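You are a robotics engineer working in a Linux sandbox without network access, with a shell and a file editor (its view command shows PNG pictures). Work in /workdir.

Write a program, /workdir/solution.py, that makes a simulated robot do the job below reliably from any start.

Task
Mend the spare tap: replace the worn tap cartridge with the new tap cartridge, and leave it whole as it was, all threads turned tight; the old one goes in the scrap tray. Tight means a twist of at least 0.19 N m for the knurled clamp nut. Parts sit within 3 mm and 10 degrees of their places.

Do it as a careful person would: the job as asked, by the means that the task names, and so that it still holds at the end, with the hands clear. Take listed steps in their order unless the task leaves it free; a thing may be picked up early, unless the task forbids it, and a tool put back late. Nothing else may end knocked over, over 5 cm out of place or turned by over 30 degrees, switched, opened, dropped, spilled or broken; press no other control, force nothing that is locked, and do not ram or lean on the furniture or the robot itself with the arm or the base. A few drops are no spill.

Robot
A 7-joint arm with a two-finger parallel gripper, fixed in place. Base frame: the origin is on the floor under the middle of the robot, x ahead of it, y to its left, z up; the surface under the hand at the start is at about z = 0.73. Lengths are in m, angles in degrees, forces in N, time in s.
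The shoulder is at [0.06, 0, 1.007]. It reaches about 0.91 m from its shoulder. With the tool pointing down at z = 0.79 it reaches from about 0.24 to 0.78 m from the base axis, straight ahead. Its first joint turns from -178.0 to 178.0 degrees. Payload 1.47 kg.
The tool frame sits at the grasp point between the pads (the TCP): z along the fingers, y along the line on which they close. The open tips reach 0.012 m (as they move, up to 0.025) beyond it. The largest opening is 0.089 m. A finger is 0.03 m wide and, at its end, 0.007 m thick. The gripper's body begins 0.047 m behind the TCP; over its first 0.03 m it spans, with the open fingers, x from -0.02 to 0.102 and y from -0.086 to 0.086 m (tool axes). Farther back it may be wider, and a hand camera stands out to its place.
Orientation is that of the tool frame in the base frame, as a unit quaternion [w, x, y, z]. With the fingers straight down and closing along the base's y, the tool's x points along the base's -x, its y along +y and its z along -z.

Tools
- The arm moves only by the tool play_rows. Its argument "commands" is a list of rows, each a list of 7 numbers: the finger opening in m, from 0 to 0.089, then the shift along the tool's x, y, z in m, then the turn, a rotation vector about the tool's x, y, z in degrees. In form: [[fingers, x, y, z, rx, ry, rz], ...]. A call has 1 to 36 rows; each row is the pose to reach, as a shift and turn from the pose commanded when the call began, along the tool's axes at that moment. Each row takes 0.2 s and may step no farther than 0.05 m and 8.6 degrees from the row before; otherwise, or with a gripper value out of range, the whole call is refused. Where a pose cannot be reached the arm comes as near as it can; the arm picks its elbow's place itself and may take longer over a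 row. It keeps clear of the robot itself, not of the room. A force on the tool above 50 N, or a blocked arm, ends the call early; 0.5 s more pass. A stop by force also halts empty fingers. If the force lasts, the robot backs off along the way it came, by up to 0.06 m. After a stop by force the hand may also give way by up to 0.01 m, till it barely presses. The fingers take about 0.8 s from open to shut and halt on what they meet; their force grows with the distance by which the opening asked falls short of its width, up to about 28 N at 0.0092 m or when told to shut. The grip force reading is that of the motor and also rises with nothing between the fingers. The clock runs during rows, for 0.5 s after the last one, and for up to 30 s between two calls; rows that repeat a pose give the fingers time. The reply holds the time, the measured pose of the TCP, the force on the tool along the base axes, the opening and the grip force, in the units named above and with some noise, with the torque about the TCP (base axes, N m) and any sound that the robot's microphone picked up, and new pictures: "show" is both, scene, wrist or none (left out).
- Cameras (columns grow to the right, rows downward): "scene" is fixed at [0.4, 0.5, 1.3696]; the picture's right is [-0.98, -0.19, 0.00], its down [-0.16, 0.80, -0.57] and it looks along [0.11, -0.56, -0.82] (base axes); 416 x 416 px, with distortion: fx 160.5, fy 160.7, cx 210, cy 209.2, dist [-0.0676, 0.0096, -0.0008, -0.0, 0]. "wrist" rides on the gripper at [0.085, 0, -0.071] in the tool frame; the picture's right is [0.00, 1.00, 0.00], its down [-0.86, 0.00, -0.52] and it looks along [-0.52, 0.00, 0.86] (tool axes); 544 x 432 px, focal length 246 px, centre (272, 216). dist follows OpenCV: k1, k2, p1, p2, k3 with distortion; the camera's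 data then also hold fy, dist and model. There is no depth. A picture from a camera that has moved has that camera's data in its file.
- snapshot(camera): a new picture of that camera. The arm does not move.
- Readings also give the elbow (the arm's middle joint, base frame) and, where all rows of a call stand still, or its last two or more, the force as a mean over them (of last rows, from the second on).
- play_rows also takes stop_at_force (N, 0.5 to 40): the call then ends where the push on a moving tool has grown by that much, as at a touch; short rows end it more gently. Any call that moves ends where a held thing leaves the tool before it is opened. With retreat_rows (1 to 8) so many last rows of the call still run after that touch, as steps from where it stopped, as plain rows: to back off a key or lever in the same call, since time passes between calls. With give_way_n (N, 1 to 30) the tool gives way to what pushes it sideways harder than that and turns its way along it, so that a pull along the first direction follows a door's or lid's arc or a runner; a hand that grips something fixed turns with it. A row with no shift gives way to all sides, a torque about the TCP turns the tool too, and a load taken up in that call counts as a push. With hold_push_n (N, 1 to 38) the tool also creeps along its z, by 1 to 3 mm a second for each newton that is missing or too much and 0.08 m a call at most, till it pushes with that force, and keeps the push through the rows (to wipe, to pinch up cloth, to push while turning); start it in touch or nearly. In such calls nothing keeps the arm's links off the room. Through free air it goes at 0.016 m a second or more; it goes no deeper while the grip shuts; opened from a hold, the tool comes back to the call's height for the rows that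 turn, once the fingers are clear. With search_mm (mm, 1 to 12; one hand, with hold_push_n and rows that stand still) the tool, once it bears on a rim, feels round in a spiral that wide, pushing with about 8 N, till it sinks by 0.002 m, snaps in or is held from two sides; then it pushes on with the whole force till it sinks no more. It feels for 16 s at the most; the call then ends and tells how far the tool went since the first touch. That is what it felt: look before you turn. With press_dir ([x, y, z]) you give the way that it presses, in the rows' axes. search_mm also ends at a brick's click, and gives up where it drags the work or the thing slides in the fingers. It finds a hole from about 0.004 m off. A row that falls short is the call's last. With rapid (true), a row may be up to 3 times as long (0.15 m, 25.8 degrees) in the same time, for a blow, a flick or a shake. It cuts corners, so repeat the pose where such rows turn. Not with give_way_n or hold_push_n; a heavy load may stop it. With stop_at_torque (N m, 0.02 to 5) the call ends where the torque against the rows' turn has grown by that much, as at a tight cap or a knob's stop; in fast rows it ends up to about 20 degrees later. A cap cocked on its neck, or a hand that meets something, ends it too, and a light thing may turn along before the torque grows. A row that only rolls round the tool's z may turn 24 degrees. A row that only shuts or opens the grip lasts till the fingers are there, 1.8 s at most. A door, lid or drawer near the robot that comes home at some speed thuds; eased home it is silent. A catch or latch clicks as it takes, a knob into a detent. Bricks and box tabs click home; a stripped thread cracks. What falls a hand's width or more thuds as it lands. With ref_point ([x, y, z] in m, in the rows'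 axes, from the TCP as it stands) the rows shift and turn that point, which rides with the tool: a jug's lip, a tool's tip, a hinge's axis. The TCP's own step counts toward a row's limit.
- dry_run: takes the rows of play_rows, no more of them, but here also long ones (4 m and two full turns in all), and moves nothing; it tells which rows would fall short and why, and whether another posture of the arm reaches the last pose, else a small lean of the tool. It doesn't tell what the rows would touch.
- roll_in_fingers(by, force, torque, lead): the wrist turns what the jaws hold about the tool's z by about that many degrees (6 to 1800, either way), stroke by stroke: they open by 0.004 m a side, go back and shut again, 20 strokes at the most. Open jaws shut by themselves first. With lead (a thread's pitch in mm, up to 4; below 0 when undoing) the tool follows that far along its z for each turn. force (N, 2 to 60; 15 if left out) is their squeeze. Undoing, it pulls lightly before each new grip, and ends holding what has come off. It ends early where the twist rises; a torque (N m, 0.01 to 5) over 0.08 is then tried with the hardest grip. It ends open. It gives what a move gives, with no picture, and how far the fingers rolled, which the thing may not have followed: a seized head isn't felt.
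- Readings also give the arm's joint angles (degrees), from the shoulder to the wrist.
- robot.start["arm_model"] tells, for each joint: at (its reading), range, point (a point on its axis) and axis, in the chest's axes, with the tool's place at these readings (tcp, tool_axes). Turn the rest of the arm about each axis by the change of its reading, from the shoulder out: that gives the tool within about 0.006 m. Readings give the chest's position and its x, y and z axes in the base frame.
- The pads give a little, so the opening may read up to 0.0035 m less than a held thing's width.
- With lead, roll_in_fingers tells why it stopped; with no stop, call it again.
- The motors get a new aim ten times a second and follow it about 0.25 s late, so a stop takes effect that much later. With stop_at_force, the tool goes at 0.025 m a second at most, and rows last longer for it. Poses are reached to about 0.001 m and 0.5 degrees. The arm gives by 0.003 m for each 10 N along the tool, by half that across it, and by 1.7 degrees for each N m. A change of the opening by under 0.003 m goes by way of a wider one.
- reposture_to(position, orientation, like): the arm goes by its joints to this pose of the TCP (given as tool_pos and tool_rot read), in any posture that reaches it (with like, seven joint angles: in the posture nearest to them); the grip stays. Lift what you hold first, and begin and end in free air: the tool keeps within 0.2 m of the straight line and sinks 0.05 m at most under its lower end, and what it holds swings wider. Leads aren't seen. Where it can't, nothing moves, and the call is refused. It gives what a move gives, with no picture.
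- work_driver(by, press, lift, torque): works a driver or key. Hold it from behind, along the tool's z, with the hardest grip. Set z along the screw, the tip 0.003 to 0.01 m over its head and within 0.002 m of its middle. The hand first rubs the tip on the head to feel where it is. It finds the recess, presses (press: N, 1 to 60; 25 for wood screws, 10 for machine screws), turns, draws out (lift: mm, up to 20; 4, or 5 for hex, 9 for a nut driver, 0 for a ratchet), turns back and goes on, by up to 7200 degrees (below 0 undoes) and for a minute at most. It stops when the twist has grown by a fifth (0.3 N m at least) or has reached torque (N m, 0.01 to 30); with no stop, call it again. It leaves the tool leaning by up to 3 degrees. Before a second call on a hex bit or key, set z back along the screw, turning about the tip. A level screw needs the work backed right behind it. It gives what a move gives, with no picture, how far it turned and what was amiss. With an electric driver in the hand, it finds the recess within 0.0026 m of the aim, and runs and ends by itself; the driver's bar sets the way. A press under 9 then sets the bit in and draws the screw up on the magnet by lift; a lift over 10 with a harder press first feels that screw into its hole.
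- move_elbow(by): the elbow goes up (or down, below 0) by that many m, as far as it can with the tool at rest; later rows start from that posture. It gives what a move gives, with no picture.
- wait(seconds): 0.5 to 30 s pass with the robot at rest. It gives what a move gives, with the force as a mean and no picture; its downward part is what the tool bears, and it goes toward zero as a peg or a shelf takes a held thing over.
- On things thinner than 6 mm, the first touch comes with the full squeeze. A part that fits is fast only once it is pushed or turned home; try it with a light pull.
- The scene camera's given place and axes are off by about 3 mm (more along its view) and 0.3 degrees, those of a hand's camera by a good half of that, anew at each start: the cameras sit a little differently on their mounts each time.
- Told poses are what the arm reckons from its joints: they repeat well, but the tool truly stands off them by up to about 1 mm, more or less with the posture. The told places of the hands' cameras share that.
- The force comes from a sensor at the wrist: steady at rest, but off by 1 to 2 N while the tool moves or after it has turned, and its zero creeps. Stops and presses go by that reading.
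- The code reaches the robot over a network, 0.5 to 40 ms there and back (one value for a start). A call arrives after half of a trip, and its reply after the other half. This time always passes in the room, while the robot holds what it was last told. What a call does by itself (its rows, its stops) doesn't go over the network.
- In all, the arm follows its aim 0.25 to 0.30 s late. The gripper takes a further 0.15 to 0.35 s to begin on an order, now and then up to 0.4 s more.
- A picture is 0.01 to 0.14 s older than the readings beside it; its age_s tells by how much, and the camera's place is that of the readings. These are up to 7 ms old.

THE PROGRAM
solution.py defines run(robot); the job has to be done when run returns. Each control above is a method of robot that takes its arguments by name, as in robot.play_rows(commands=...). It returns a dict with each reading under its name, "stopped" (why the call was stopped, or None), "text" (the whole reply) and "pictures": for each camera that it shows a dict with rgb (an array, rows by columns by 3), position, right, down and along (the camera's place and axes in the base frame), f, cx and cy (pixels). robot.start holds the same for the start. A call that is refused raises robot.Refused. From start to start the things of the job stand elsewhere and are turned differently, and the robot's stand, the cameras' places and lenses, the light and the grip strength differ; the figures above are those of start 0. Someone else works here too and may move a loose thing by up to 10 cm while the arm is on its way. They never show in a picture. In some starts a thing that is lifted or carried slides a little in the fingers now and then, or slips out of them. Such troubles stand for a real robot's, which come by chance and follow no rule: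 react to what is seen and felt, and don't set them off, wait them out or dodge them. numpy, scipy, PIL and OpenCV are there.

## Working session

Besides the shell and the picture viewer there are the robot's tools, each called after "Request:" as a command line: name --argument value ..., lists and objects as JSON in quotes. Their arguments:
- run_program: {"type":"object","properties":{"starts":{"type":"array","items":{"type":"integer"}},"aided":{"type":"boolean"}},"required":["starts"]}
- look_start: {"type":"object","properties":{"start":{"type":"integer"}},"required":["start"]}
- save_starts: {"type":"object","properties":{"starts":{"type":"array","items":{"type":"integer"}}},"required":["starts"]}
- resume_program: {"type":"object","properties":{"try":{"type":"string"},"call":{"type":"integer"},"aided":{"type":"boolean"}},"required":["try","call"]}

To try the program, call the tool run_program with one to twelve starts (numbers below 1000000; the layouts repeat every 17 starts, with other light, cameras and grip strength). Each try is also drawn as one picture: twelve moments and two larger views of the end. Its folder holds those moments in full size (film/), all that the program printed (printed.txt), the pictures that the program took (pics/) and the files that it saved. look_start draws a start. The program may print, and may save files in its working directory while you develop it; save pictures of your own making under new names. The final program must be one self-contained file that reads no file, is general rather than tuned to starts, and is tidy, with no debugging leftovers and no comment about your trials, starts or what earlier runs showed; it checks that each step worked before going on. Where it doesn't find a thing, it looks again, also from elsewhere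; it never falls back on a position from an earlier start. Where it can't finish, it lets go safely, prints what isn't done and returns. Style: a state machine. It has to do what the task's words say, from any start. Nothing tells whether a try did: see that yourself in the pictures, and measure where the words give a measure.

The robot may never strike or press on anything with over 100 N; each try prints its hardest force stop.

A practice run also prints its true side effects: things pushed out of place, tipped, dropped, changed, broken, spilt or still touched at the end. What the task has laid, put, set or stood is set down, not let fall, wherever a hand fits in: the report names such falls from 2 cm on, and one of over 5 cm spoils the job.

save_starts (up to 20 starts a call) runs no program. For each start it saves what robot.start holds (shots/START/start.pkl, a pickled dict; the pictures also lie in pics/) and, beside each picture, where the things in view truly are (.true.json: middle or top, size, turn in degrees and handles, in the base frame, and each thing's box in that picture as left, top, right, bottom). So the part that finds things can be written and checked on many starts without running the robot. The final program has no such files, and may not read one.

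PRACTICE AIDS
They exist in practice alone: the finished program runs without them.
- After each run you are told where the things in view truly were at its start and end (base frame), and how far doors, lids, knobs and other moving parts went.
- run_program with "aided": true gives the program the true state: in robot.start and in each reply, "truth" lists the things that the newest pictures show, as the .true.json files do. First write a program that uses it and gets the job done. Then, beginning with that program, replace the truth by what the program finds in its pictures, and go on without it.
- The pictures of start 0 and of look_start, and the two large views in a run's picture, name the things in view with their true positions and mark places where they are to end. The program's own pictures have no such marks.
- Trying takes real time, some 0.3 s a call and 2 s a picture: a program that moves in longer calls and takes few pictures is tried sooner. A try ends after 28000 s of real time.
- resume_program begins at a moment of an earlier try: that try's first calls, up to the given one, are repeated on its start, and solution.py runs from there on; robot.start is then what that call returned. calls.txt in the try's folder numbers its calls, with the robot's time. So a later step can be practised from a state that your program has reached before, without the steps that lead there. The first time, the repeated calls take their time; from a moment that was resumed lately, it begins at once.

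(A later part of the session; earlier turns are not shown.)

Request:
run_program --starts '[19,40,50,22,23,28,30,31,32,33]' --aided true

```text
start 19: the program ran to its end; ended at 977 s after 452 calls; force stops 0; side effects: none; picture: runs/023_start19/film.png
truly, at the start (base frame, m): tap cartridge middle [0.462, -0.048, 0.764], turned 115.0 degrees; tap cover middle [0.661, 0.046, 0.836], turned -135.0 degrees; tap handle middle [0.641, 0.067, 0.873], turned -135.0 degrees; scrap top [0.477, -0.22, 0.734], turned -142.0 degrees; pump barrel middle [0.347, -0.184, 0.792], turned -45.0 degrees; dispenser leaflet middle [0.36, -0.529, 0.863], turned -135.0 degrees; valve ball middle [0.311, -0.22, 0.761], turned -45.0 degrees; dispenser jar middle [0.198, -0.368, 0.782], turned -135.0 degrees; pump piston middle [0.251, -0.279, 0.759], turned -45.0 degrees; pump head middle [0.349, -0.315, 0.741], turned -45.0 degrees; pump spring middle [0.282, -0.248, 0.749], turned -45.0 degrees; drying block middle [0.3, -0.23, 0.752], turned 45.0 degrees; scrap tray middle [0.477, -0.22, 0.742], turned -142.0 degrees
truly, at the end (base frame, m): tap cartridge middle [0.66, 0.048, 0.842], turned -134.0 degrees; knurled clamp nut middle [0.596, 0.073, 0.743], turned -65.0 degrees; tap cover middle [0.519, -0.01, 0.748], turned 27.0 degrees; tap handle middle [0.568, -0.031, 0.743], turned 159.0 degrees; worn tap cartridge middle [0.475, -0.218, 0.768], turned -135.0 degrees; scrap top [0.477, -0.22, 0.734], turned -142.0 degrees; tap leaflet middle [0.78, -0.073, 0.863], turned -137.0 degrees; pump barrel middle [0.347, -0.184, 0.792], turned -45.0 degrees; scrap tray middle [0.477, -0.22, 0.742], turned -142.0 degrees
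PUT_ASIDE: it slipped out of the fingers
PICK_UP: the clamp nut is no longer where it was seen
SEAT: it slipped out of the fingers
STAND_UP: the fingers met something on the way down
STAND_UP: the fingers met something on the way down
STAND_UP: the fingers met something on the way down
STAND_UP: the fingers met something on the way down
STAND_UP: the fingers met something on the way down
STAND_UP: the fingers met something on the way down
STAND_UP: the fingers met something on the way down
Not done: fit the clamp nut; fit the cover; fit the handle

start 40: the program ran to its end; ended at 880 s after 453 calls; force stops 0; side effects: none; picture: runs/023_start40/film.png
truly, at the start (base frame, m): tap cartridge middle [0.6, 0.276, 0.764], turned -71.0 degrees; tap cover middle [0.585, 0.4, 0.836], turned -90.0 degrees; tap handle middle [0.556, 0.4, 0.873], turned -90.0 degrees; scrap top [0.653, 0.115, 0.734], turned -119.0 degrees
truly, at the end (base frame, m): tap cover middle [0.585, 0.4, 0.836], turned -90.0 degrees; tap handle middle [0.556, 0.4, 0.873], turned -90.0 degrees; worn tap cartridge middle [0.651, 0.115, 0.768], turned -90.0 degrees; scrap top [0.653, 0.115, 0.734], turned -119.0 degrees; tap leaflet middle [0.789, 0.438, 0.863], turned -90.0 degrees
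PULL_OFF: the clamp nut does not come off
SEAT: it slipped out of the fingers
SEAT: it slipped out of the fingers
The tap is mended and the worn cartridge is in the scrap tray.

start 50: the program ran to its end; ended at 916 s after 437 calls; force stops 0; side effects: none; picture: runs/023_start50/film.png
truly, at the start (base frame, m): tap cartridge middle [0.405, 0.449, 0.764], turned 13.0 degrees; tap cover middle [0.485, 0.5, 0.836], turned -90.0 degrees; tap handle middle [0.456, 0.5, 0.873], turned -90.0 degrees; scrap top [0.453, 0.275, 0.734], turned 28.0 degrees; pump barrel middle [0.425, 0.115, 0.792], turned 0.0 degrees; scrap tray middle [0.453, 0.275, 0.742], turned 28.0 degrees
truly, at the end (base frame, m): tap cover middle [0.485, 0.5, 0.836], turned -90.0 degrees; tap handle middle [0.456, 0.5, 0.873], turned -89.0 degrees; worn tap cartridge middle [0.453, 0.302, 0.768], turned -89.0 degrees; scrap top [0.453, 0.275, 0.734], turned 28.0 degrees; tap leaflet middle [0.644, 0.398, 0.863], turned -94.0 degrees; scrap tray middle [0.453, 0.275, 0.742], turned 28.0 degrees
SCRAP: it slipped out of the fingers
SEAT: it slipped out of the fingers
The tap is mended and the worn cartridge is in the scrap tray.

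start 22: the program ran to its end; ended at 478 s after 214 calls; force stops 0; side effects: none; picture: runs/023_start22/film.png
truly, at the start (base frame, m): tap cartridge middle [0.118, 0.411, 0.764], turned 94.0 degrees; tap cover middle [0.06, 0.555, 0.836], turned -45.0 degrees; tap handle middle [0.04, 0.535, 0.873], turned -45.0 degrees; scrap top [0.33, 0.398, 0.734], turned -56.0 degrees; pump barrel middle [0.29, 0.24, 0.792], turned 45.0 degrees; valve ball middle [0.326, 0.204, 0.761], turned 45.0 degrees; scrap tray middle [0.33, 0.398, 0.742], turned -56.0 degrees; pump head middle [0.422, 0.243, 0.741], turned 45.0 degrees; drying block middle [0.337, 0.194, 0.752], turned 135.0 degrees; pump spring middle [0.354, 0.176, 0.749], turned 45.0 degrees; pump piston middle [0.385, 0.145, 0.759], turned 45.0 degrees; dispenser leaflet middle [0.636, 0.254, 0.863], turned -45.0 degrees; dispenser jar middle [0.474, 0.092, 0.782], turned -45.0 degrees
truly, at the end (base frame, m): tap cartridge middle [0.118, 0.411, 0.764], turned 94.0 degrees; tap cover middle [0.06, 0.555, 0.836], turned -45.0 degrees; tap handle middle [-0.065, 0.645, 0.743], turned -141.0 degrees; worn tap cartridge middle [0.059, 0.554, 0.842], turned -45.0 degrees; scrap top [0.33, 0.398, 0.734], turned -56.0 degrees; tap leaflet middle [0.187, 0.694, 0.863], turned -49.0 degrees
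PUT_ASIDE: it slipped out of the fingers
STAND_UP: the handle did not come to rest where it should
STAND_UP: the handle did not come to rest where it should
STAND_UP: the handle did not come to rest where it should
STAND_UP: the handle did not come to rest where it should
STAND_UP: the handle did not come to rest where it should
STAND_UP: the handle did not come to rest where it should
STAND_UP: the handle did not come to rest where it should
STAND_UP: the handle did not come to rest where it should
STAND_UP: the handle did not come to rest where it should
STAND_UP: the handle did not come to rest where it should
STAND_UP: the handle did not come to rest where it should
STAND_UP: the handle did not come to rest where it should
Not done: take off the handle; take off the cover; take off the clamp nut; scrap the worn cartridge; fit the new cartridge; fit the clamp nut; fit the cover; fit the handle

start 23: the program ran to its end; ended at 765 s after 371 calls; force stops 0; side effects: tr nut on the floor; picture: runs/023_start23/film.png
truly, at the start (base frame, m): tap cartridge middle [0.6, 0.276, 0.764], turned -71.0 degrees; tap cover middle [0.585, 0.4, 0.836], turned -90.0 degrees; tap handle middle [0.556, 0.4, 0.873], turned -90.0 degrees; scrap top [0.653, 0.115, 0.734], turned -119.0 degrees; pump barrel middle [0.525, 0.015, 0.792], turned 0.0 degrees; valve ball middle [0.525, -0.036, 0.761], turned 0.0 degrees; scrap tray middle [0.653, 0.115, 0.742], turned -119.0 degrees; drying block middle [0.525, -0.051, 0.752], turned 90.0 degrees
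truly, at the end (base frame, m): tap cover middle [0.525, 0.15, 0.748], turned -70.0 degrees; tap handle middle [0.551, 0.25, 0.743], turned 170.0 degrees; worn tap cartridge middle [0.652, 0.115, 0.768], turned -90.0 degrees; scrap top [0.653, 0.115, 0.734], turned -119.0 degrees; pump barrel middle [0.525, 0.015, 0.792], turned 0.0 degrees; valve ball middle [0.525, -0.036, 0.761], turned 0.0 degrees; drying block middle [0.525, -0.051, 0.752], turned 90.0 degrees; pump spring middle [0.525, -0.076, 0.749], turned 0.0 degrees; pump head middle [0.62, -0.076, 0.741], turned 0.0 degrees; pump piston middle [0.525, -0.12, 0.759], turned 0.0 degrees; scrap tray middle [0.653, 0.115, 0.742], turned -119.0 degrees; dispenser jar middle [0.55, -0.22, 0.782], turned -90.0 degrees; dispenser leaflet middle [0.779, -0.22, 0.863], turned -90.0 degrees; jar gasket middle [0.525, -0.315, 0.734], turned 0.0 degrees
PICK_UP: the clamp nut is no longer where it was seen
SEAT: it slipped out of the fingers
LOCATE: the clamp nut is nowhere to be seen
LOCATE: the clamp nut is nowhere to be seen
Not done: fit the clamp nut; fit the cover; fit the handle

start 28: the program ran to its end; ended at 927 s after 399 calls; force stops 0; side effects: tr nut on the floor; picture: runs/023_start28/film.png
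truly, at the start (base frame, m): tap cartridge middle [0.568, 0.221, 0.764], turned 159.0 degrees; tap cover middle [0.585, 0.35, 0.836], turned -90.0 degrees; tap handle middle [0.556, 0.35, 0.873], turned -90.0 degrees; scrap top [0.698, 0.041, 0.734], turned -84.0 degrees; tap leaflet middle [0.743, 0.328, 0.863], turned -89.0 degrees; pump barrel middle [0.525, -0.035, 0.792], turned 0.0 degrees
truly, at the end (base frame, m): tap cartridge middle [0.568, 0.221, 0.764], turned 159.0 degrees; knurled clamp nut middle [0.264, 0.063, 0.013], turned -125.0 degrees; tap cover middle [0.498, 0.105, 0.748], turned -146.0 degrees; tap handle middle [0.572, 0.13, 0.743], turned -170.0 degrees; worn tap cartridge middle [0.584, 0.35, 0.842], turned -90.0 degrees; scrap top [0.698, 0.041, 0.734], turned -84.0 degrees; pump barrel middle [0.525, -0.035, 0.792], turned 0.0 degrees; drying block middle [0.525, -0.101, 0.752], turned 90.0 degrees; pump spring middle [0.525, -0.126, 0.749], turned 0.0 degrees; pump head middle [0.62, -0.126, 0.741], turned 0.0 degrees; pump piston middle [0.525, -0.17, 0.759], turned 0.0 degrees; scrap tray middle [0.698, 0.041, 0.742], turned -84.0 degrees; dispenser jar middle [0.55, -0.27, 0.782], turned -90.0 degrees; dispenser leaflet middle [0.779, -0.27, 0.863], turned -90.0 degrees; jar gasket middle [0.525, -0.365, 0.734], turned 0.0 degrees; tap leaflet middle [0.743, 0.328, 0.863], turned -89.0 degrees
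PUT_ASIDE: it slipped out of the fingers
PUT_ASIDE: it slipped out of the fingers
LOCATE: the clamp nut is nowhere to be seen
LOCATE: the clamp nut is nowhere to be seen
LOCATE: the clamp nut is nowhere to be seen
Not done: take off the clamp nut; scrap the worn cartridge; fit the new cartridge; fit the clamp nut; fit the cover; fit the handle

start 30: the program ran to its end; ended at 705 s after 320 calls; force stops 0; side effects: tr nut on the floor; picture: runs/023_start30/film.png
truly, at the start (base frame, m): tap cartridge middle [0.534, 0.113, 0.764], turned 150.0 degrees; tap cover middle [0.585, 0.35, 0.836], turned -90.0 degrees; tap handle middle [0.556, 0.35, 0.873], turned -90.0 degrees; scrap top [0.648, 0.079, 0.734], turned -93.0 degrees; pump barrel middle [0.525, -0.035, 0.792], turned 0.0 degrees; valve ball middle [0.525, -0.086, 0.761], turned 0.0 degrees; drying block middle [0.525, -0.101, 0.752], turned 90.0 degrees; pump spring middle [0.525, -0.126, 0.749], turned 0.0 degrees; pump piston middle [0.525, -0.17, 0.759], turned 0.0 degrees; pump head middle [0.62, -0.126, 0.741], turned 0.0 degrees; scrap tray middle [0.648, 0.079, 0.742], turned -93.0 degrees
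truly, at the end (base frame, m): tap cartridge middle [0.534, 0.113, 0.764], turned 150.0 degrees; tap cover middle [0.576, 0.45, 0.748], turned -50.0 degrees; tap handle middle [0.565, 0.221, 0.743], turned -130.0 degrees; worn tap cartridge middle [0.583, 0.35, 0.842], turned -90.0 degrees; scrap top [0.648, 0.079, 0.734], turned -93.0 degrees; pump barrel middle [0.525, -0.035, 0.792], turned 0.0 degrees; drying block middle [0.525, -0.101, 0.752], turned 90.0 degrees; pump spring middle [0.525, -0.126, 0.749], turned 0.0 degrees; pump head middle [0.62, -0.126, 0.741], turned 0.0 degrees; pump piston middle [0.525, -0.17, 0.759], turned 0.0 degrees; scrap tray middle [0.648, 0.079, 0.742], turned -93.0 degrees; dispenser jar middle [0.55, -0.27, 0.782], turned -90.0 degrees; dispenser leaflet middle [0.779, -0.27, 0.863], turned -90.0 degrees; jar gasket middle [0.525, -0.365, 0.734], turned 0.0 degrees
PUT_ASIDE: it slipped out of the fingers
LOCATE: the clamp nut is nowhere to be seen
LOCATE: the clamp nut is nowhere to be seen
LOCATE: the clamp nut is nowhere to be seen
Not done: take off the clamp nut; scrap the worn cartridge; fit the new cartridge; fit the clamp nut; fit the cover; fit the handle

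start 31: the program ran to its end; ended at 883 s after 427 calls; force stops 0; side effects: none; picture: runs/023_start31/film.png
truly, at the start (base frame, m): tap cartridge middle [0.444, 0.227, 0.764], turned -126.0 degrees; tap cover middle [0.485, 0.35, 0.836], turned -90.0 degrees; tap handle middle [0.456, 0.35, 0.873], turned -90.0 degrees; scrap top [0.603, 0.053, 0.734], turned -100.0 degrees; pump barrel middle [0.425, -0.035, 0.792], turned 0.0 degrees; valve ball middle [0.425, -0.086, 0.761], turned 0.0 degrees; drying block middle [0.425, -0.101, 0.752], turned 90.0 degrees; pump spring middle [0.425, -0.126, 0.749], turned 0.0 degrees; pump piston middle [0.425, -0.17, 0.759], turned 0.0 degrees; pump head middle [0.52, -0.126, 0.741], turned 0.0 degrees; scrap tray middle [0.603, 0.053, 0.742], turned -100.0 degrees; dispenser jar middle [0.45, -0.27, 0.782], turned -90.0 degrees; dispenser leaflet middle [0.679, -0.27, 0.863], turned -90.0 degrees
truly, at the end (base frame, m): tap cover middle [0.485, 0.35, 0.836], turned -91.0 degrees; tap handle middle [0.456, 0.35, 0.873], turned -90.0 degrees; worn tap cartridge middle [0.6, 0.056, 0.768], turned -90.0 degrees; scrap top [0.603, 0.053, 0.734], turned -100.0 degrees; tap leaflet middle [0.665, 0.365, 0.863], turned -95.0 degrees
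SEAT: it slipped out of the fingers
SEAT: it slipped out of the fingers
The tap is mended and the worn cartridge is in the scrap tray.

start 32: the program ran to its end; ended at 1263 s after 601 calls; force stops 0; side effects: none; picture: runs/023_start32/film.png
truly, at the start (base frame, m): tap cartridge middle [0.388, 0.258, 0.764], turned -106.0 degrees; tap cover middle [0.385, 0.35, 0.836], turned -90.0 degrees; tap handle middle [0.356, 0.35, 0.873], turned -90.0 degrees; scrap top [0.483, 0.063, 0.734], turned -119.0 degrees; tap leaflet middle [0.583, 0.374, 0.863], turned -92.0 degrees
truly, at the end (base frame, m): tap cover middle [0.385, 0.35, 0.836], turned -91.0 degrees; tap handle middle [0.356, 0.35, 0.873], turned -91.0 degrees; worn tap cartridge middle [0.481, 0.065, 0.768], turned -90.0 degrees; scrap top [0.483, 0.063, 0.734], turned -119.0 degrees; tap leaflet middle [0.583, 0.374, 0.863], turned -92.0 degrees
PUT_ASIDE: it slipped out of the fingers
PULL_OFF: it slipped out of the fingers
GRIP_ON_TAP: the fingers missed the clamp nut
GRIP_ON_TAP: the fingers missed the clamp nut
SEAT: it slipped out of the fingers
PICK_UP: the clamp nut is no longer where it was seen
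The tap is mended and the worn cartridge is in the scrap tray.

start 33: the program ran to its end; ended at 1049 s after 489 calls; force stops 0; side effects: none; picture: runs/023_start33/film.png
truly, at the start (base frame, m): tap cartridge middle [0.405, 0.449, 0.764], turned 13.0 degrees; tap cover middle [0.485, 0.5, 0.836], turned -90.0 degrees; tap handle middle [0.456, 0.5, 0.873], turned -90.0 degrees; scrap top [0.453, 0.275, 0.734], turned 28.0 degrees; pump barrel middle [0.425, 0.115, 0.792], turned 0.0 degrees; tap leaflet middle [0.644, 0.398, 0.863], turned -94.0 degrees; scrap tray middle [0.453, 0.275, 0.742], turned 28.0 degrees; valve ball middle [0.425, 0.064, 0.761], turned 0.0 degrees; drying block middle [0.425, 0.049, 0.752], turned 90.0 degrees; pump head middle [0.52, 0.024, 0.741], turned 0.0 degrees; pump spring middle [0.425, 0.024, 0.749], turned 0.0 degrees
truly, at the end (base frame, m): tap cover middle [0.485, 0.5, 0.836], turned -44.0 degrees; tap handle middle [0.456, 0.5, 0.873], turned -90.0 degrees; worn tap cartridge middle [0.45, 0.274, 0.768], turned -90.0 degrees; scrap top [0.453, 0.275, 0.734], turned 28.0 degrees; tap leaflet middle [0.644, 0.398, 0.863], turned -94.0 degrees; scrap tray middle [0.453, 0.275, 0.742], turned 28.0 degrees
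PUT_ASIDE: it slipped out of the fingers
SEAT: it slipped out of the fingers
SEAT: it slipped out of the fingers
The tap is mended and the worn cartridge is in the scrap tray.
```

```bash
cd /workdir && dev/sum 023 | cut -c1-900 | grep -A1 'start19\|start22\|start40\|start32'; for s in 23 28 30; do grep -B1 -A1 DROP runs/023_start$s/log.txt | cut -c1-110; done
```

```text
## runs/023_start19  131 pics cpu 154  | tap  0 10 yaw 0 | disp -2 -12 yaw 0
off:ha@94 off:co@107 [Slipped it slipped out of the fingers] RECOVER:co@110 LOCATE:co@112 STAND_UP:co@134 LOCATE:co@152 off:cl@210 off:wo@227 fit:ne@251 PICK_UP:cl@264 [Trouble the clamp nut is no longer where it was seen] RECOVER:cl@267 LOCATE:cl@269 PICK_UP:cl@282 SEAT:cl@292 [Slipped it slipped out of the fingers] RECOVER:cl@295 LOCATE:cl@297 PICK_UP:cl@310 STAND_UP:cl@310 [Trouble the fingers met something on the way down] RECOVER:cl@319 LOCATE:cl@321 PICK_UP:cl@334 STAND_UP:cl@334 [Trouble the fingers met something on the way down] RECOVER:cl@339 LOCATE:cl@341 PICK_UP:cl@354 STAND_UP:cl@354 [Trouble the fingers met something on the way down] RECOVER:cl@360 LOCATE:cl@362 PICK_UP:cl@375 STAND_UP:cl@375 [Trouble the fingers met something on the way down] RECOVER:cl@383 LOCATE:cl@385 PICK_UP:cl@398 STAND_UP:cl@398 [Trouble the fingers met something on the way down] RECOVER:cl@405 LOCATE
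## runs/023_start22  59 pics cpu 88  | tap  1 11 yaw -0 | disp 3 -11 yaw -0
off:ha@86 [Slipped it slipped out of the fingers] RECOVER:ha@89 LOCATE:ha@91 STAND_UP:ha@127 [Trouble the handle did not come to rest where it should] RECOVER:ha@141 STAND_UP:ha@143 [Trouble the handle did not come to rest where it should] RECOVER:ha@147 STAND_UP:ha@149 [Trouble the handle did not come to rest where it should] RECOVER:ha@153 STAND_UP:ha@155 [Trouble the handle did not come to rest where it should] RECOVER:ha@159 STAND_UP:ha@161 [Trouble the handle did not come to rest where it should] RECOVER:ha@165 STAND_UP:ha@167 [Trouble the handle did not come to rest where it should] RECOVER:ha@171 STAND_UP:ha@173 [Trouble the handle did not come to rest where it should] RECOVER:ha@177 STAND_UP:ha@179 [Trouble the handle did not come to rest where it should] RECOVER:ha@184 STAND_UP:ha@186 [Trouble the handle did not come to rest where it should] RECOVER:ha@190 STAND_UP:ha@192 [Troub
--
## runs/023_start32  128 pics cpu 180  | tap  -2 12 yaw -0 | disp -0 -11 yaw 1
off:ha@92 [Slipped it slipped out of the fingers] RECOVER:ha@95 LOCATE:ha@97 STAND_UP:ha@110 LOCATE:ha@126 STAND_UP:ha@139 LOCATE:ha@173 off:co@192 GRIP_ON_TAP:cl@199 UNSCREW:cl@207 PULL_OFF:cl@245 [Slipped it slipped out of the fingers] RECOVER:cl@247 LOCATE:cl@249 GRIP_ON_TAP:cl@268 [Trouble the fingers missed the clamp nut] RECOVER:cl@277 LOCATE:cl@279 GRIP_ON_TAP:cl@297 [Trouble the fingers missed the clamp nut] RECOVER:cl@302 LOCATE:cl@304 off:cl@336 LOCATE:cl@343 off:wo@367 FIND_KEY:ne@377 PICK_UP:ne@384 SEAT:ne@395 [Slipped it slipped out of the fingers] RECOVER:ne@398 LOCATE:ne@400 fit:ne@431 PICK_UP:cl@442 [Trouble the clamp nut is no longer where it was seen] RECOVER:cl@445 LOCATE:cl@447 fit:cl@471 fit:co@563 fit:ha@585 WITHDRAW:ca@598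 
--
## runs/023_start40  86 pics cpu 88  | tap  1 10 yaw 1 | disp -2 -9 yaw -0
off:ha@95 off:co@115 GRIP_ON_TAP:cl@122 UNSCREW:cl@130 PULL_OFF:cl@138 [Trouble the clamp nut does not come off] RECOVER:cl@139 LOCATE:cl@142 off:cl@204 off:wo@221 FIND_KEY:ne@229 PICK_UP:ne@239 SEAT:ne@250 [Slipped it slipped out of the fingers] RECOVER:ne@253 LOCATE:ne@255 fit:ne@294 fit:cl@314 fit:co@386 PICK_UP:ha@401 SEAT:ha@412 [Slipped it slipped out of the fingers] RECOVER:ha@415 LOCATE:ha@417 fit:ha@440 WITHDRAW:ca@452 
== SEAT clamp nut call 285 cpu 86
      DROP
288 seat/travel t574 559.2 450.6 925.7 a -68 0 0 F -0.1 0.2 0.3 T 0.0 w0.0 J -8 58 6 76 -72 heard: thud, thud
== PUT_ASIDE cover call 115 cpu 44
      DROP
118 put_aside/free_place/find_place/travel t200 566.3 324.8 930.4 a -171 0 -0 F 0.1 -0.1 0.2 T 0.0 w0.0 J 17 8
--
== PUT_ASIDE clamp nut call 242 cpu 114
      DROP
245 put_aside/free_place/find_place/travel t542 575.6 337.4 928.3 a -51 1 -0 F -0.1 0.1 0.2 T -0.02 w0.0 J 29 
== PUT_ASIDE clamp nut call 161 cpu 43
      DROP
164 put_aside/free_place/find_place/travel t321 556.3 277.5 917.9 a -65 1 -0 F -0.2 0.4 0.3 T 0.02 w0.0 J 7 97
```

```bash
cd /workdir && dev/lg 023_start40 122 142 | cut -c1-170; echo; dev/lg 023_start22 88 148 0.3 | cut -c1-170; echo;  dev/lg 023_start19 297 362 0.3 | grep -v 'look_around' | cut -c1-170
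```

```text
      fit 0.68 cover 524.6 151.3 748.0 yaw 180 tilt 0 | err 0.6 1.3 0.0 yaw -0 tt 0 free 2 0.0s
== GRIP_ON_TAP clamp nut call 122 cpu 42
123 grip_on_tap/grip t210 523.6 151.5 804.4 a -143 0 0 F 0.0 0.2 -0.3 T -0.01 w63.5 J 20 124 -10 38 -12
124 grip_on_tap/travel t217 584.4 400.3 889.3 a 107 0 0 F -0.6 -0.2 0.0 T 0.0 w63.5 J 3 68 -2 69 111
125 grip_on_tap/reach_down/centre_on t218 584.4 400.4 889.2 a 107 0 0 F -0.7 -0.3 0.1 T -0.01 w63.5 J 3 68 -2 69 111
126 grip_on_tap/reach_down/centre_on t218 584.4 400.4 889.3 a 107 0 0 F -0.9 0.0 0.3 T 0.0 w63.5 J 3 68 -2 69 111
127 grip_on_tap/reach_down/centre_on t219 585.5 401.3 888.7 a 107 0 0 F -0.5 -0.1 0.3 T 0.0 w63.5 J 3 67 -2 69 111
128 grip_on_tap/reach_down/centre_on t220 585.4 401.1 888.6 a 107 0 0 F -0.4 -0.2 0.3 T -0.01 w63.5 J 3 68 -2 69 111
129 grip_on_tap/reach_down/feel t222 584.9 400.3 848.8 a 107 0 0 F 0.3 0.0 -0.1 T 0.0 w63.5 J 3 71 -2 64 111
130 grip_on_tap/close_on/grip t224 584.4 400.2 849.1 a 107 0 0 F -0.1 -0.3 0.2 T 0.0 w41.3 J 3 71 -2 64 111
== UNSCREW clamp nut call 130 cpu 42
131 unscrew/roll t230 584.0 400.9 850.3 a -32 -0 0 F -4.2 0.7 2.1 T -0.01 w41.3 J 41 71 -33 69 -93
132 unscrew/feel t233 584.0 400.9 850.3 a -32 -0 0 F -0.9 1.5 -0.2 T 0.04 w41.3 J 41 71 -33 68 -93 row 9: TOUCH
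133 unscrew/regrip/let_go/grip t234 584.8 400.9 850.0 a -33 -0 -0 F -0.3 0.2 0.0 T 0.0 w53.5 J 40 69 -33 69 -93
134 unscrew/regrip t235 585.7 399.7 850.3 a -33 -0 -0 F -0.1 0.0 -0.1 T -0.01 w53.5 J 40 70 -33 69 -93
135 unscrew/regrip/roll t238 585.4 399.8 850.4 a 123 0 -0 F 1.1 1.7 -2.3 T -0.03 w53.5 J 5 71 -4 63 96
136 unscrew/regrip/close_on/grip t240 585.3 399.3 850.4 a 123 0 0 F 0.6 1.1 -2.1 T -0.03 w42.0 J 5 71 -4 63 96
137 unscrew/roll t246 582.8 401.3 851.5 a -16 0 0 F -6.4 -2.2 3.1 T -0.01 w42.0 J 42 70 -34 70 -109
138 unscrew/feel t248 582.9 401.2 851.5 a -16 0 0 F -1.2 3.3 -8.0 T -0.04 w42.0 J 42 70 -34 70 -109
== PULL_OFF clamp nut call 138 cpu 42
139 pull_off/feel t250 582.6 401.4 853.6 a -16 1 -0 F 1.3 2.4 0.9 T 0.01 w41.5 J 42 69 -34 70 -110 row 7: TOUCH
!! Trouble the clamp nut does not come off
== RECOVER clamp nut call 139 cpu 42
140 recover/rest t252 582.6 401.4 853.7 a -16 1 -0 F 1.0 2.5 1.6 T 0.02 w41.5 J 42 69 -34 70 -110
141 recover/let_go/grip t254 582.6 400.7 852.5 a -16 1 -0 F -0.5 0.2 0.1 T 0.01 w62.8 J 42 69 -34 70 -110
142 recover/back_off t255 582.4 400.0 891.7 a -16 1 -0 F -0.1 0.3 0.4 T -0.01 w62.8 J 43 67 -32 75 -111
== LOCATE clamp nut call 142 cpu 42

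89 put_aside/free_place/find_place/travel t154 92.9 522.3 929.7 a -140 0 -1 F -0.1 -0.1 -0.1 T 0.0 w0.0 J 1 108 0 58 45
!! Slipped it slipped out of the fingers
== RECOVER handle call 89 cpu 41
90 recover/rest t156 92.9 522.3 929.7 a -140 0 -1 F -0.1 -0.1 -0.1 T 0.0 w0.0 J 1 108 0 58 45
91 recover/back_off t157 93.0 522.0 939.4 a -140 0 -1 F -0.2 0.1 -0.3 T 0.0 w0.0 J 1 108 0 60 45
== LOCATE handle call 91 cpu 41
92 locate/look_for/grip t158 93.0 522.2 939.6 a -140 0 -1 F 0.3 0.0 0.0 T 0.0 w87.7 J 1 108 0 60 45
93 locate/look_for/look_around/travel t162 93.2 522.3 970.7 a 147 -0 0 F 0.1 -0.3 0.0 T 0.01 w87.7 J -2 103 0 66 119
95 locate/look_for/look_around/travel t167 92.4 521.9 971.0 a -94 0 0 F 0.2 -0.1 -1.2 T 0.0 w87.7 J 5 104 -1 65 0
97 locate/look_for/look_around/travel t171 93.1 522.4 970.9 a 26 0 0 F 2.2 -0.8 -5.5 T 0.02 w87.7 J 12 104 -2 65 -118
      fit 0.54 new cartridge 114.3 411.6 764.8 yaw 129 tilt 0 | err -3.7 0.6 0.8 yaw 125 tt 0 free 3 0.1s
      fit 0.32 handle 225.5 490.4 743.9 yaw -49 tilt 180 | err 3.5 2.4 -4.1 yaw -166 tt 129 free 3 1.6s
99 locate/look_for/inspect/look_around/travel t180 69.0 339.0 846.0 a 28 0 0 F 2.1 -0.9 -5.3 T 0.02 w87.7 J 14 153 5 40 -124
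101 locate/look_for/inspect/look_around/travel t185 69.2 338.7 846.0 a -91 -0 -0 F 0.8 0.0 -1.2 T 0.0 w87.7 J 29 153 11 41 -9
103 locate/look_for/inspect/look_around/travel t190 69.2 339.1 846.1 a 148 -0 -0 F 0.0 -0.1 0.1 T -0.01 w87.7 J 50 152 23 43 102
      fit 0.55 new cartridge 115.2 412.1 764.8 yaw 114 tilt 0 | err -2.8 1.1 0.8 yaw 110 tt 0 free 3 0.1s
105 locate/travel/raise_elbow/reposture t200 68.9 339.4 845.7 a 148 -0 -0 F 0.0 -0.2 0.2 T -0.01 w87.7 J 34 153 14 41 109
106 locate/travel/raise_elbow/reposture t201 69.5 339.0 846.2 a 148 -0 -0 F -0.2 0.0 0.2 T -0.01 w87.7 J 19 153 7 40 114
107 locate/travel/raise_elbow/reposture t202 69.5 339.2 846.2 a 148 -0 -0 F 0.0 0.0 0.0 T 0.0 w87.7 J 2 153 1 40 118
108 locate/travel t208 59.3 554.4 956.9 a -90 0 0 F 0.4 0.0 -1.6 T 0.0 w87.7 J 4 97 -1 65 1
109 locate/top_on_tap/grip t210 59.2 554.5 957.4 a -90 0 0 F 0.8 -0.3 -1.4 T -0.01 w0.0 J 4 97 -1 65 1
110 locate/top_on_tap/feel t211 59.2 554.6 946.3 a -90 0 0 F -0.4 0.4 0.2 T 0.01 w0.0 J 4 98 -1 64 1
111 locate/top_on_tap/feel t219 59.5 554.4 910.6 a -90 0 0 F 0.2 -0.1 -0.1 T 0.0 w0.0 J 4 102 -1 59 1
112 locate/top_on_tap/feel t222 59.5 555.1 901.1 a -90 0 0 F 0.0 0.4 0.4 T -0.01 w0.0 J 4 102 -2 57 1 row 12: TOUCH
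113 locate/top_on_tap t223 59.3 554.2 912.5 a -90 0 0 F -0.1 0.3 0.0 T -0.01 w0.0 J 5 102 -2 59 1
114 locate/back_off t223 59.1 553.6 922.5 a -90 0 0 F -0.2 0.1 -0.1 T -0.01 w0.0 J 5 101 -1 60 1
115 locate/look_along_bench/<genexpr>/look_for/grip t225 59.1 553.6 922.5 a -90 0 0 F 0.0 0.3 -0.3 T 0.01 w87.7 J 5 101 -1 60 1
116 locate/look_along_bench/<genexpr>/look_for/look_around/travel t230 150.9 432.9 970.8 a 138 0 0 F -0.6 0.3 0.7 T 0.0 w87.7 J -2 122 0 63 120
118 locate/look_along_bench/<genexpr>/look_for/look_around/travel t235 151.1 433.0 970.9 a -102 0 -0 F -0.4 0.2 0.2 T 0.0 w87.7 J -3 122 0 63 0
120 locate/look_along_bench/<genexpr>/look_for/look_around/travel t239 151.5 433.6 970.8 a 18 0 -0 F 1.4 -0.5 -4.3 T 0.0 w87.7 J -4 121 0 63 -120
      fit 0.52 new cartridge 114.5 411.6 764.8 yaw 128 tilt 0 | err -3.5 0.6 0.8 yaw 124 tt 0 free 3 0.1s
      fit 0.46 scrap tray 329.7 398.3 742.9 yaw 34 tilt 0 | err -0.3 0.3 0.9 yaw -180 tt 0 free 3 0.1s
      fit 0.38 handle 226.0 490.9 743.9 yaw -49 tilt 180 | err 4.0 2.9 -4.1 yaw -166 tt 129 free 3 1.7s
122 locate/look_along_bench/<genexpr>/look_for/inspect/look_around/travel t248 237.7 465.9 876.0 a 9 0 -0 F 0.9 0.2 -3.1 T 0.0 w87.7 J -11 118 3 50 -122
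124 locate/look_along_bench/<genexpr>/look_for/inspect/look_around/travel t253 237.4 466.3 905.9 a -111 -0 -0 F -0.4 0.4 0.6 T -0.01 w87.7 J -22 116 4 55 -3
126 locate/look_along_bench/<genexpr>/look_for/inspect/look_around/travel t258 237.1 466.6 896.2 a 129 -0 0 F -0.3 0.5 1.2 T -0.01 w87.7 J -32 116 8 53 114
      fit 0.60 new cartridge 114.3 412.0 764.8 yaw 126 tilt 0 | err -3.7 1.0 0.8 yaw 122 tt 0 free 3 0.1s
      fit 0.44 scrap tray 329.0 399.0 742.9 yaw 34 tilt 0 | err -1.0 1.0 0.9 yaw -180 tt 0 free 3 0.1s
      fit 0.31 handle 224.6 489.8 743.9 yaw -49 tilt 180 | err 2.6 1.8 -4.1 yaw -166 tt 129 free 3 1.8s
      fit 0.31 handle 224.6 489.8 743.9 yaw -49 tilt 180 | err 2.6 1.8 -4.1 yaw -166 tt 129 free 3 1.6s
      fit 0.52 handle 186.5 507.1 730.7 yaw -168 tilt 127 | err -35.5 19.1 -17.3 yaw 75 tt 129 free 6 6.2s
== STAND_UP handle call 127 cpu 75
128 stand_up/pinch/grip t273 237.2 466.6 896.2 a 129 -0 0 F -0.3 0.8 1.0 T -0.01 w61.6 J -32 116 8 53 114
129 stand_up/pinch/travel t279 214.4 491.9 890.2 a -64 -9 -7 F -0.2 0.2 -1.1 T -0.01 w61.6 J -12 99 3 70 -45
130 stand_up/pinch/travel t284 198.8 508.9 820.6 a 49 -16 -11 F 0.8 -0.2 -6.6 T 0.02 w61.6 J -3 121 -28 35 -125
132 stand_up/pinch/reach_down/centre_on t284 198.6 508.7 820.4 a 49 -16 -11 F 1.2 -0.2 -6.5 T 0.03 w61.6 J -3 121 -28 35 -125
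133 stand_up/pinch/reach_down/centre_on t285 199.4 509.6 820.4 a 49 -16 -11 F 1.0 -0.4 -6.4 T 0.03 w61.6 J -3 121 -28 35 -125
134 stand_up/pinch/reach_down/centre_on t286 198.5 510.1 820.4 a 49 -16 -11 F 0.8 -0.2 -6.6 T 0.03 w61.6 J -3 121 -28 35 -125
135 stand_up/pinch/reach_down/centre_on t287 198.7 508.4 820.5 a 49 -16 -11 F 1.2 0.0 -6.3 T 0.03 w61.6 J -3 121 -28 35 -125
136 stand_up/pinch/reach_down/feel t290 198.4 509.5 770.3 a 49 -16 -11 F 0.3 -0.3 0.2 T 0.02 w61.6 J -4 121 -32 29 -120
137 stand_up/pinch/close_on/grip t291 198.4 509.0 770.5 a 49 -16 -11 F 0.0 -0.4 0.2 T 0.01 w40.0 J -4 121 -32 29 -120
138 stand_up/put_right/free_place/find_place/travel t294 168.7 472.3 856.2 a 9 -16 -11 F -0.6 -0.1 0.6 T 0.01 w40.0 J -4 116 -20 56 -91
      fit 0.57 new cartridge 114.7 412.6 764.8 yaw 112 tilt 0 | err -3.3 1.6 0.8 yaw 108 tt 0 free 3 0.0s
140 stand_up/put_right/set_down/travel t296 169.1 473.1 841.0 a 10 -16 -11 F -1.1 -0.1 1.2 T 0.03 w40.0 J -3 116 -20 54 -90
141 stand_up/put_right/set_down/feel t301 169.0 472.7 801.1 a 10 -16 -11 F 0.3 -0.1 -0.3 T -0.01 w40.0 J -6 118 -20 49 -89
!! Trouble the handle did not come to rest where it should
== RECOVER handle call 141 cpu 77
142 recover/rest t304 169.0 472.4 801.0 a 10 -16 -11 F 0.3 -0.2 -0.4 T 0.0 w40.0 J -6 118 -20 49 -89
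143 recover/back_off t305 168.8 471.0 834.0 a 10 -16 -11 F 0.3 -0.3 -0.9 T -0.01 w40.0 J -5 117 -20 53 -90
== STAND_UP handle call 143 cpu 77
144 stand_up/put_right/free_place/find_place/travel t308 208.2 413.6 856.1 a -11 -15 -11 F -0.2 -0.4 0.8 T 0.01 w40.0 J -8 122 -16 58 -80
146 stand_up/put_right/set_down/travel t310 207.9 413.4 840.8 a -10 -15 -11 F 0.1 -0.2 0.7 T 0.0 w40.0 J -8 123 -16 56 -80
147 stand_up/put_right/set_down/feel t314 208.6 413.5 800.9 a -10 -15 -11 F -0.1 0.1 -0.3 T 0.0 w40.0 J -7 124 -17 50 -78
!! Trouble the handle did not come to rest where it should
== RECOVER handle call 147 cpu 78
148 recover/rest t317 208.5 413.6 801.1 a -10 -15 -11 F 0.0 0.1 -0.2 T 0.0 w40.0 J -7 124 -17 50 -78

297 recover/back_off t612 620.3 19.5 936.3 a -70 0 -0 F 0.4 0.1 -0.6 T -0.01 w0.0 J 12 97 -4 63 -104
== LOCATE clamp nut call 297 cpu 78
298 locate/look_for/grip t614 620.2 19.5 936.2 a -70 0 -0 F 0.5 0.2 -0.5 T -0.02 w88.0 J 12 97 -4 63 -104
      fit 0.64 handle 567.3 -30.3 742.9 yaw 69 tilt 0 | err -0.7 0.7 -0.1 yaw -0 tt 0 free 3 0.1s
      fit 0.60 cover 518.4 -9.3 747.9 yaw 100 tilt 0 | err -0.6 0.7 -0.1 yaw 163 tt 0 free 3 0.1s
      fit 0.46 clamp nut 596.0 74.3 743.4 yaw -16 tilt 0 | err 0.0 1.3 0.4 yaw 139 tt 0 free 3 0.5s
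      fit 0.32 clamp nut 596.1 74.1 743.4 yaw 179 tilt 180 | err 0.1 1.1 0.4 yaw -26 tt 0 free 3 0.4s
      fit 0.46 clamp nut 596.0 74.3 743.4 yaw -6 tilt 0 | err 0.0 1.3 0.4 yaw 149 tt 0 free 3 0.5s
      fit 0.53 handle 567.5 -30.3 742.9 yaw 68 tilt 0 | err -0.5 0.7 -0.1 yaw -1 tt 0 free 3 0.0s
      fit 0.64 cover 518.9 -9.1 747.9 yaw 129 tilt 0 | err -0.1 0.9 -0.1 yaw -168 tt 0 free 3 0.1s
      fit 0.42 clamp nut 596.3 74.2 743.4 yaw 18 tilt 0 | err 0.3 1.2 0.4 yaw 173 tt 0 free 3 0.4s
      fit 0.41 clamp nut 596.3 74.2 743.4 yaw -2 tilt 0 | err 0.3 1.2 0.4 yaw 153 tt 0 free 3 0.5s
      fit 0.43 clamp nut 596.3 74.1 743.1 yaw 139 tilt 1 | err 0.3 1.1 0.1 yaw -66 tt 0 free 6 2.3s
== PICK_UP clamp nut call 310 cpu 85
== STAND_UP clamp nut call 310 cpu 85
311 stand_up/pinch/grip t646 595.4 74.4 865.2 a -52 -0 0 F 0.2 0.3 -0.3 T -0.02 w64.0 J 19 108 -8 51 -114
312 stand_up/pinch/travel t652 594.1 71.9 857.4 a 136 -11 -0 F 0.1 0.3 0.6 T 0.01 w64.0 J -2 101 10 61 42
313 stand_up/pinch/travel t656 592.1 71.0 817.1 a 47 -16 -0 F 0.3 1.1 -0.5 T -0.04 w64.0 J -9 123 28 28 114
      fit 0.63 clamp nut 595.5 74.6 743.4 yaw -163 tilt 0 | err -0.5 1.6 0.4 yaw -8 tt 0 free 2 0.0s
315 stand_up/pinch/reach_down/centre_on t656 592.3 70.5 817.2 a 47 -16 -0 F 0.3 0.8 -0.4 T -0.03 w64.0 J -9 123 28 28 114
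316 stand_up/pinch/reach_down/centre_on t657 592.3 70.5 817.2 a 47 -16 -0 F 0.2 0.7 -0.2 T -0.03 w64.0 J -9 123 28 28 114
317 stand_up/pinch/reach_down/centre_on t658 593.3 71.1 817.1 a 47 -16 -0 F 0.5 0.5 -0.2 T -0.02 w64.0 J -9 122 28 28 115
318 stand_up/pinch/reach_down/centre_on t659 592.8 69.5 817.2 a 47 -16 -0 F 0.1 0.8 0.0 T -0.03 w64.0 J -9 122 28 28 114
319 stand_up/pinch/reach_down/feel t662 593.3 69.7 772.4 a 47 -16 -0 F -0.6 -0.2 1.2 T 0.0 w64.0 J -6 122 33 23 110 row 13: TOUCH
!! Trouble the fingers met something on the way down
== RECOVER clamp nut call 319 cpu 87
320 recover/rest t665 593.5 69.6 772.4 a 47 -16 -0 F -0.9 -0.1 0.6 T -0.01 w63.6 J -6 122 33 23 110
321 recover/back_off t667 593.4 69.4 882.6 a 47 -16 -0 F 0.5 0.0 0.0 T 0.01 w64.0 J -12 121 22 37 121
== LOCATE clamp nut call 321 cpu 87
322 locate/look_for/grip t669 593.5 69.4 882.7 a 47 -16 -0 F 0.3 -0.2 -0.1 T 0.02 w88.0 J -12 121 22 37 121
      fit 0.66 handle 567.9 -29.6 742.9 yaw 69 tilt 0 | err -0.1 1.4 -0.1 yaw -0 tt 0 free 3 0.1s
      fit 0.65 cover 518.5 -9.1 747.9 yaw 128 tilt 0 | err -0.5 0.9 -0.1 yaw -169 tt 0 free 3 0.1s
      fit 0.43 clamp nut 596.1 74.2 743.4 yaw 29 tilt 0 | err 0.1 1.2 0.4 yaw -176 tt 0 free 3 0.4s
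      fit 0.43 clamp nut 596.1 74.3 743.4 yaw -5 tilt 0 | err 0.1 1.3 0.4 yaw 150 tt 0 free 3 0.5s
      fit 0.43 clamp nut 596.1 74.3 743.4 yaw -9 tilt 0 | err 0.1 1.3 0.4 yaw 146 tt 0 free 3 0.5s
      fit 0.51 handle 567.8 -30.0 742.9 yaw 68 tilt 0 | err -0.2 1.0 -0.1 yaw -1 tt 0 free 3 0.0s
      fit 0.64 cover 518.6 -8.9 747.9 yaw 128 tilt 0 | err -0.4 1.1 -0.1 yaw -169 tt 0 free 3 0.1s
      fit 0.41 clamp nut 596.0 74.4 743.4 yaw 19 tilt 0 | err -0.0 1.4 0.4 yaw 174 tt 0 free 3 0.6s
      fit 0.41 clamp nut 596.0 74.4 743.4 yaw 19 tilt 0 | err -0.0 1.4 0.4 yaw 174 tt 0 free 3 0.5s
      fit 0.43 clamp nut 595.9 74.2 742.5 yaw 10 tilt 0 | err -0.1 1.2 -0.5 yaw 165 tt 0 free 6 2.3s
== PICK_UP clamp nut call 334 cpu 94
== STAND_UP clamp nut call 334 cpu 94
335 stand_up/pinch/grip t701 595.5 73.8 914.7 a 68 -0 -0 F 0.3 -0.2 -0.1 T 0.0 w52.0 J -18 105 6 58 115
336 stand_up/pinch/travel t708 592.4 70.8 816.9 a -133 14 -0 F -0.5 -0.2 0.9 T 0.0 w52.0 J 4 122 17 29 -56
338 stand_up/pinch/reach_down/centre_on t708 593.2 71.3 817.0 a -133 14 -0 F -0.7 -0.1 0.9 T 0.0 w52.0 J 4 122 16 29 -55
339 stand_up/pinch/reach_down/feel t712 593.4 71.9 773.4 a -133 14 -0 F -0.3 -0.1 1.7 T 0.0 w51.6 J 5 122 18 23 -57 row 13: TOUCH
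!! Trouble the fingers met something on the way down
== RECOVER clamp nut call 339 cpu 96
340 recover/rest t714 593.6 71.7 773.5 a -133 14 -0 F -0.4 0.2 1.3 T 0.02 w51.6 J 5 122 18 23 -58
341 recover/back_off t717 592.6 71.3 863.4 a -133 14 -0 F 0.3 0.0 -0.3 T 0.01 w52.0 J 4 120 14 35 -53
== LOCATE clamp nut call 341 cpu 96
342 locate/look_for/grip t718 592.6 71.3 863.4 a -133 14 -0 F 0.2 0.0 -0.3 T 0.0 w88.0 J 4 120 14 35 -53
      fit 0.65 handle 568.0 -29.7 742.9 yaw 69 tilt 0 | err -0.0 1.3 -0.1 yaw -0 tt 0 free 3 0.1s
      fit 0.62 cover 518.6 -9.2 747.9 yaw 130 tilt 0 | err -0.4 0.8 -0.1 yaw -167 tt 0 free 3 0.1s
      fit 0.41 clamp nut 596.1 74.3 743.4 yaw 29 tilt 0 | err 0.1 1.3 0.4 yaw -176 tt 0 free 3 0.6s
      fit 0.42 clamp nut 596.0 74.3 743.4 yaw -7 tilt 0 | err 0.0 1.3 0.4 yaw 148 tt 0 free 3 0.4s
      fit 0.31 clamp nut 595.7 73.6 743.4 yaw 176 tilt 180 | err -0.3 0.6 0.4 yaw -29 tt 0 free 3 0.4s
      fit 0.53 handle 567.8 -29.8 742.9 yaw 68 tilt 0 | err -0.2 1.2 -0.1 yaw -1 tt 0 free 3 0.0s
      fit 0.58 cover 518.8 -8.8 747.9 yaw 127 tilt 0 | err -0.2 1.2 -0.1 yaw -170 tt 0 free 3 0.1s
      fit 0.39 clamp nut 596.2 74.5 743.4 yaw 17 tilt 0 | err 0.2 1.5 0.4 yaw 172 tt 0 free 3 0.6s
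      fit 0.38 clamp nut 596.2 74.6 743.4 yaw -6 tilt 0 | err 0.2 1.6 0.4 yaw 149 tt 0 free 3 0.7s
      fit 0.41 clamp nut 596.2 74.4 742.6 yaw 133 tilt 1 | err 0.2 1.4 -0.4 yaw -72 tt 0 free 6 3.0s
== PICK_UP clamp nut call 354 cpu 105
== STAND_UP clamp nut call 354 cpu 105
355 stand_up/pinch/grip t754 594.9 74.2 864.5 a -52 -0 0 F 0.5 0.3 -1.7 T -0.03 w64.0 J 19 109 -8 51 -113
356 stand_up/pinch/travel t760 593.0 71.5 856.6 a 137 -10 -0 F 0.1 0.3 -0.4 T 0.01 w64.0 J -2 101 10 60 42
357 stand_up/pinch/travel t764 592.1 70.3 816.6 a 47 -16 -0 F 0.3 0.6 -0.7 T -0.04 w64.0 J -9 123 29 28 114
      fit 0.64 clamp nut 595.7 74.3 743.4 yaw -163 tilt 0 | err -0.3 1.3 0.4 yaw -8 tt 0 free 2 0.1s
359 stand_up/pinch/reach_down/centre_on t764 592.9 70.6 816.8 a 47 -16 -0 F 0.4 0.4 -0.7 T -0.02 w64.0 J -9 123 29 28 114
360 stand_up/pinch/reach_down/feel t768 593.0 70.3 772.3 a 47 -16 -0 F 0.1 0.2 1.5 T 0.03 w64.0 J -6 122 34 23 109 row 13: TOUCH
!! Trouble the fingers met something on the way down
== RECOVER clamp nut call 360 cpu 108
361 recover/rest t770 592.7 70.3 772.4 a 47 -16 -0 F 0.0 -0.1 1.6 T 0.02 w64.0 J -6 122 34 23 109
362 recover/back_off t773 592.7 70.4 872.3 a 47 -16 -0 F 0.4 -0.5 -0.5 T 0.01 w64.0 J -12 121 22 35 120
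== LOCATE clamp nut call 362 cpu 108
```

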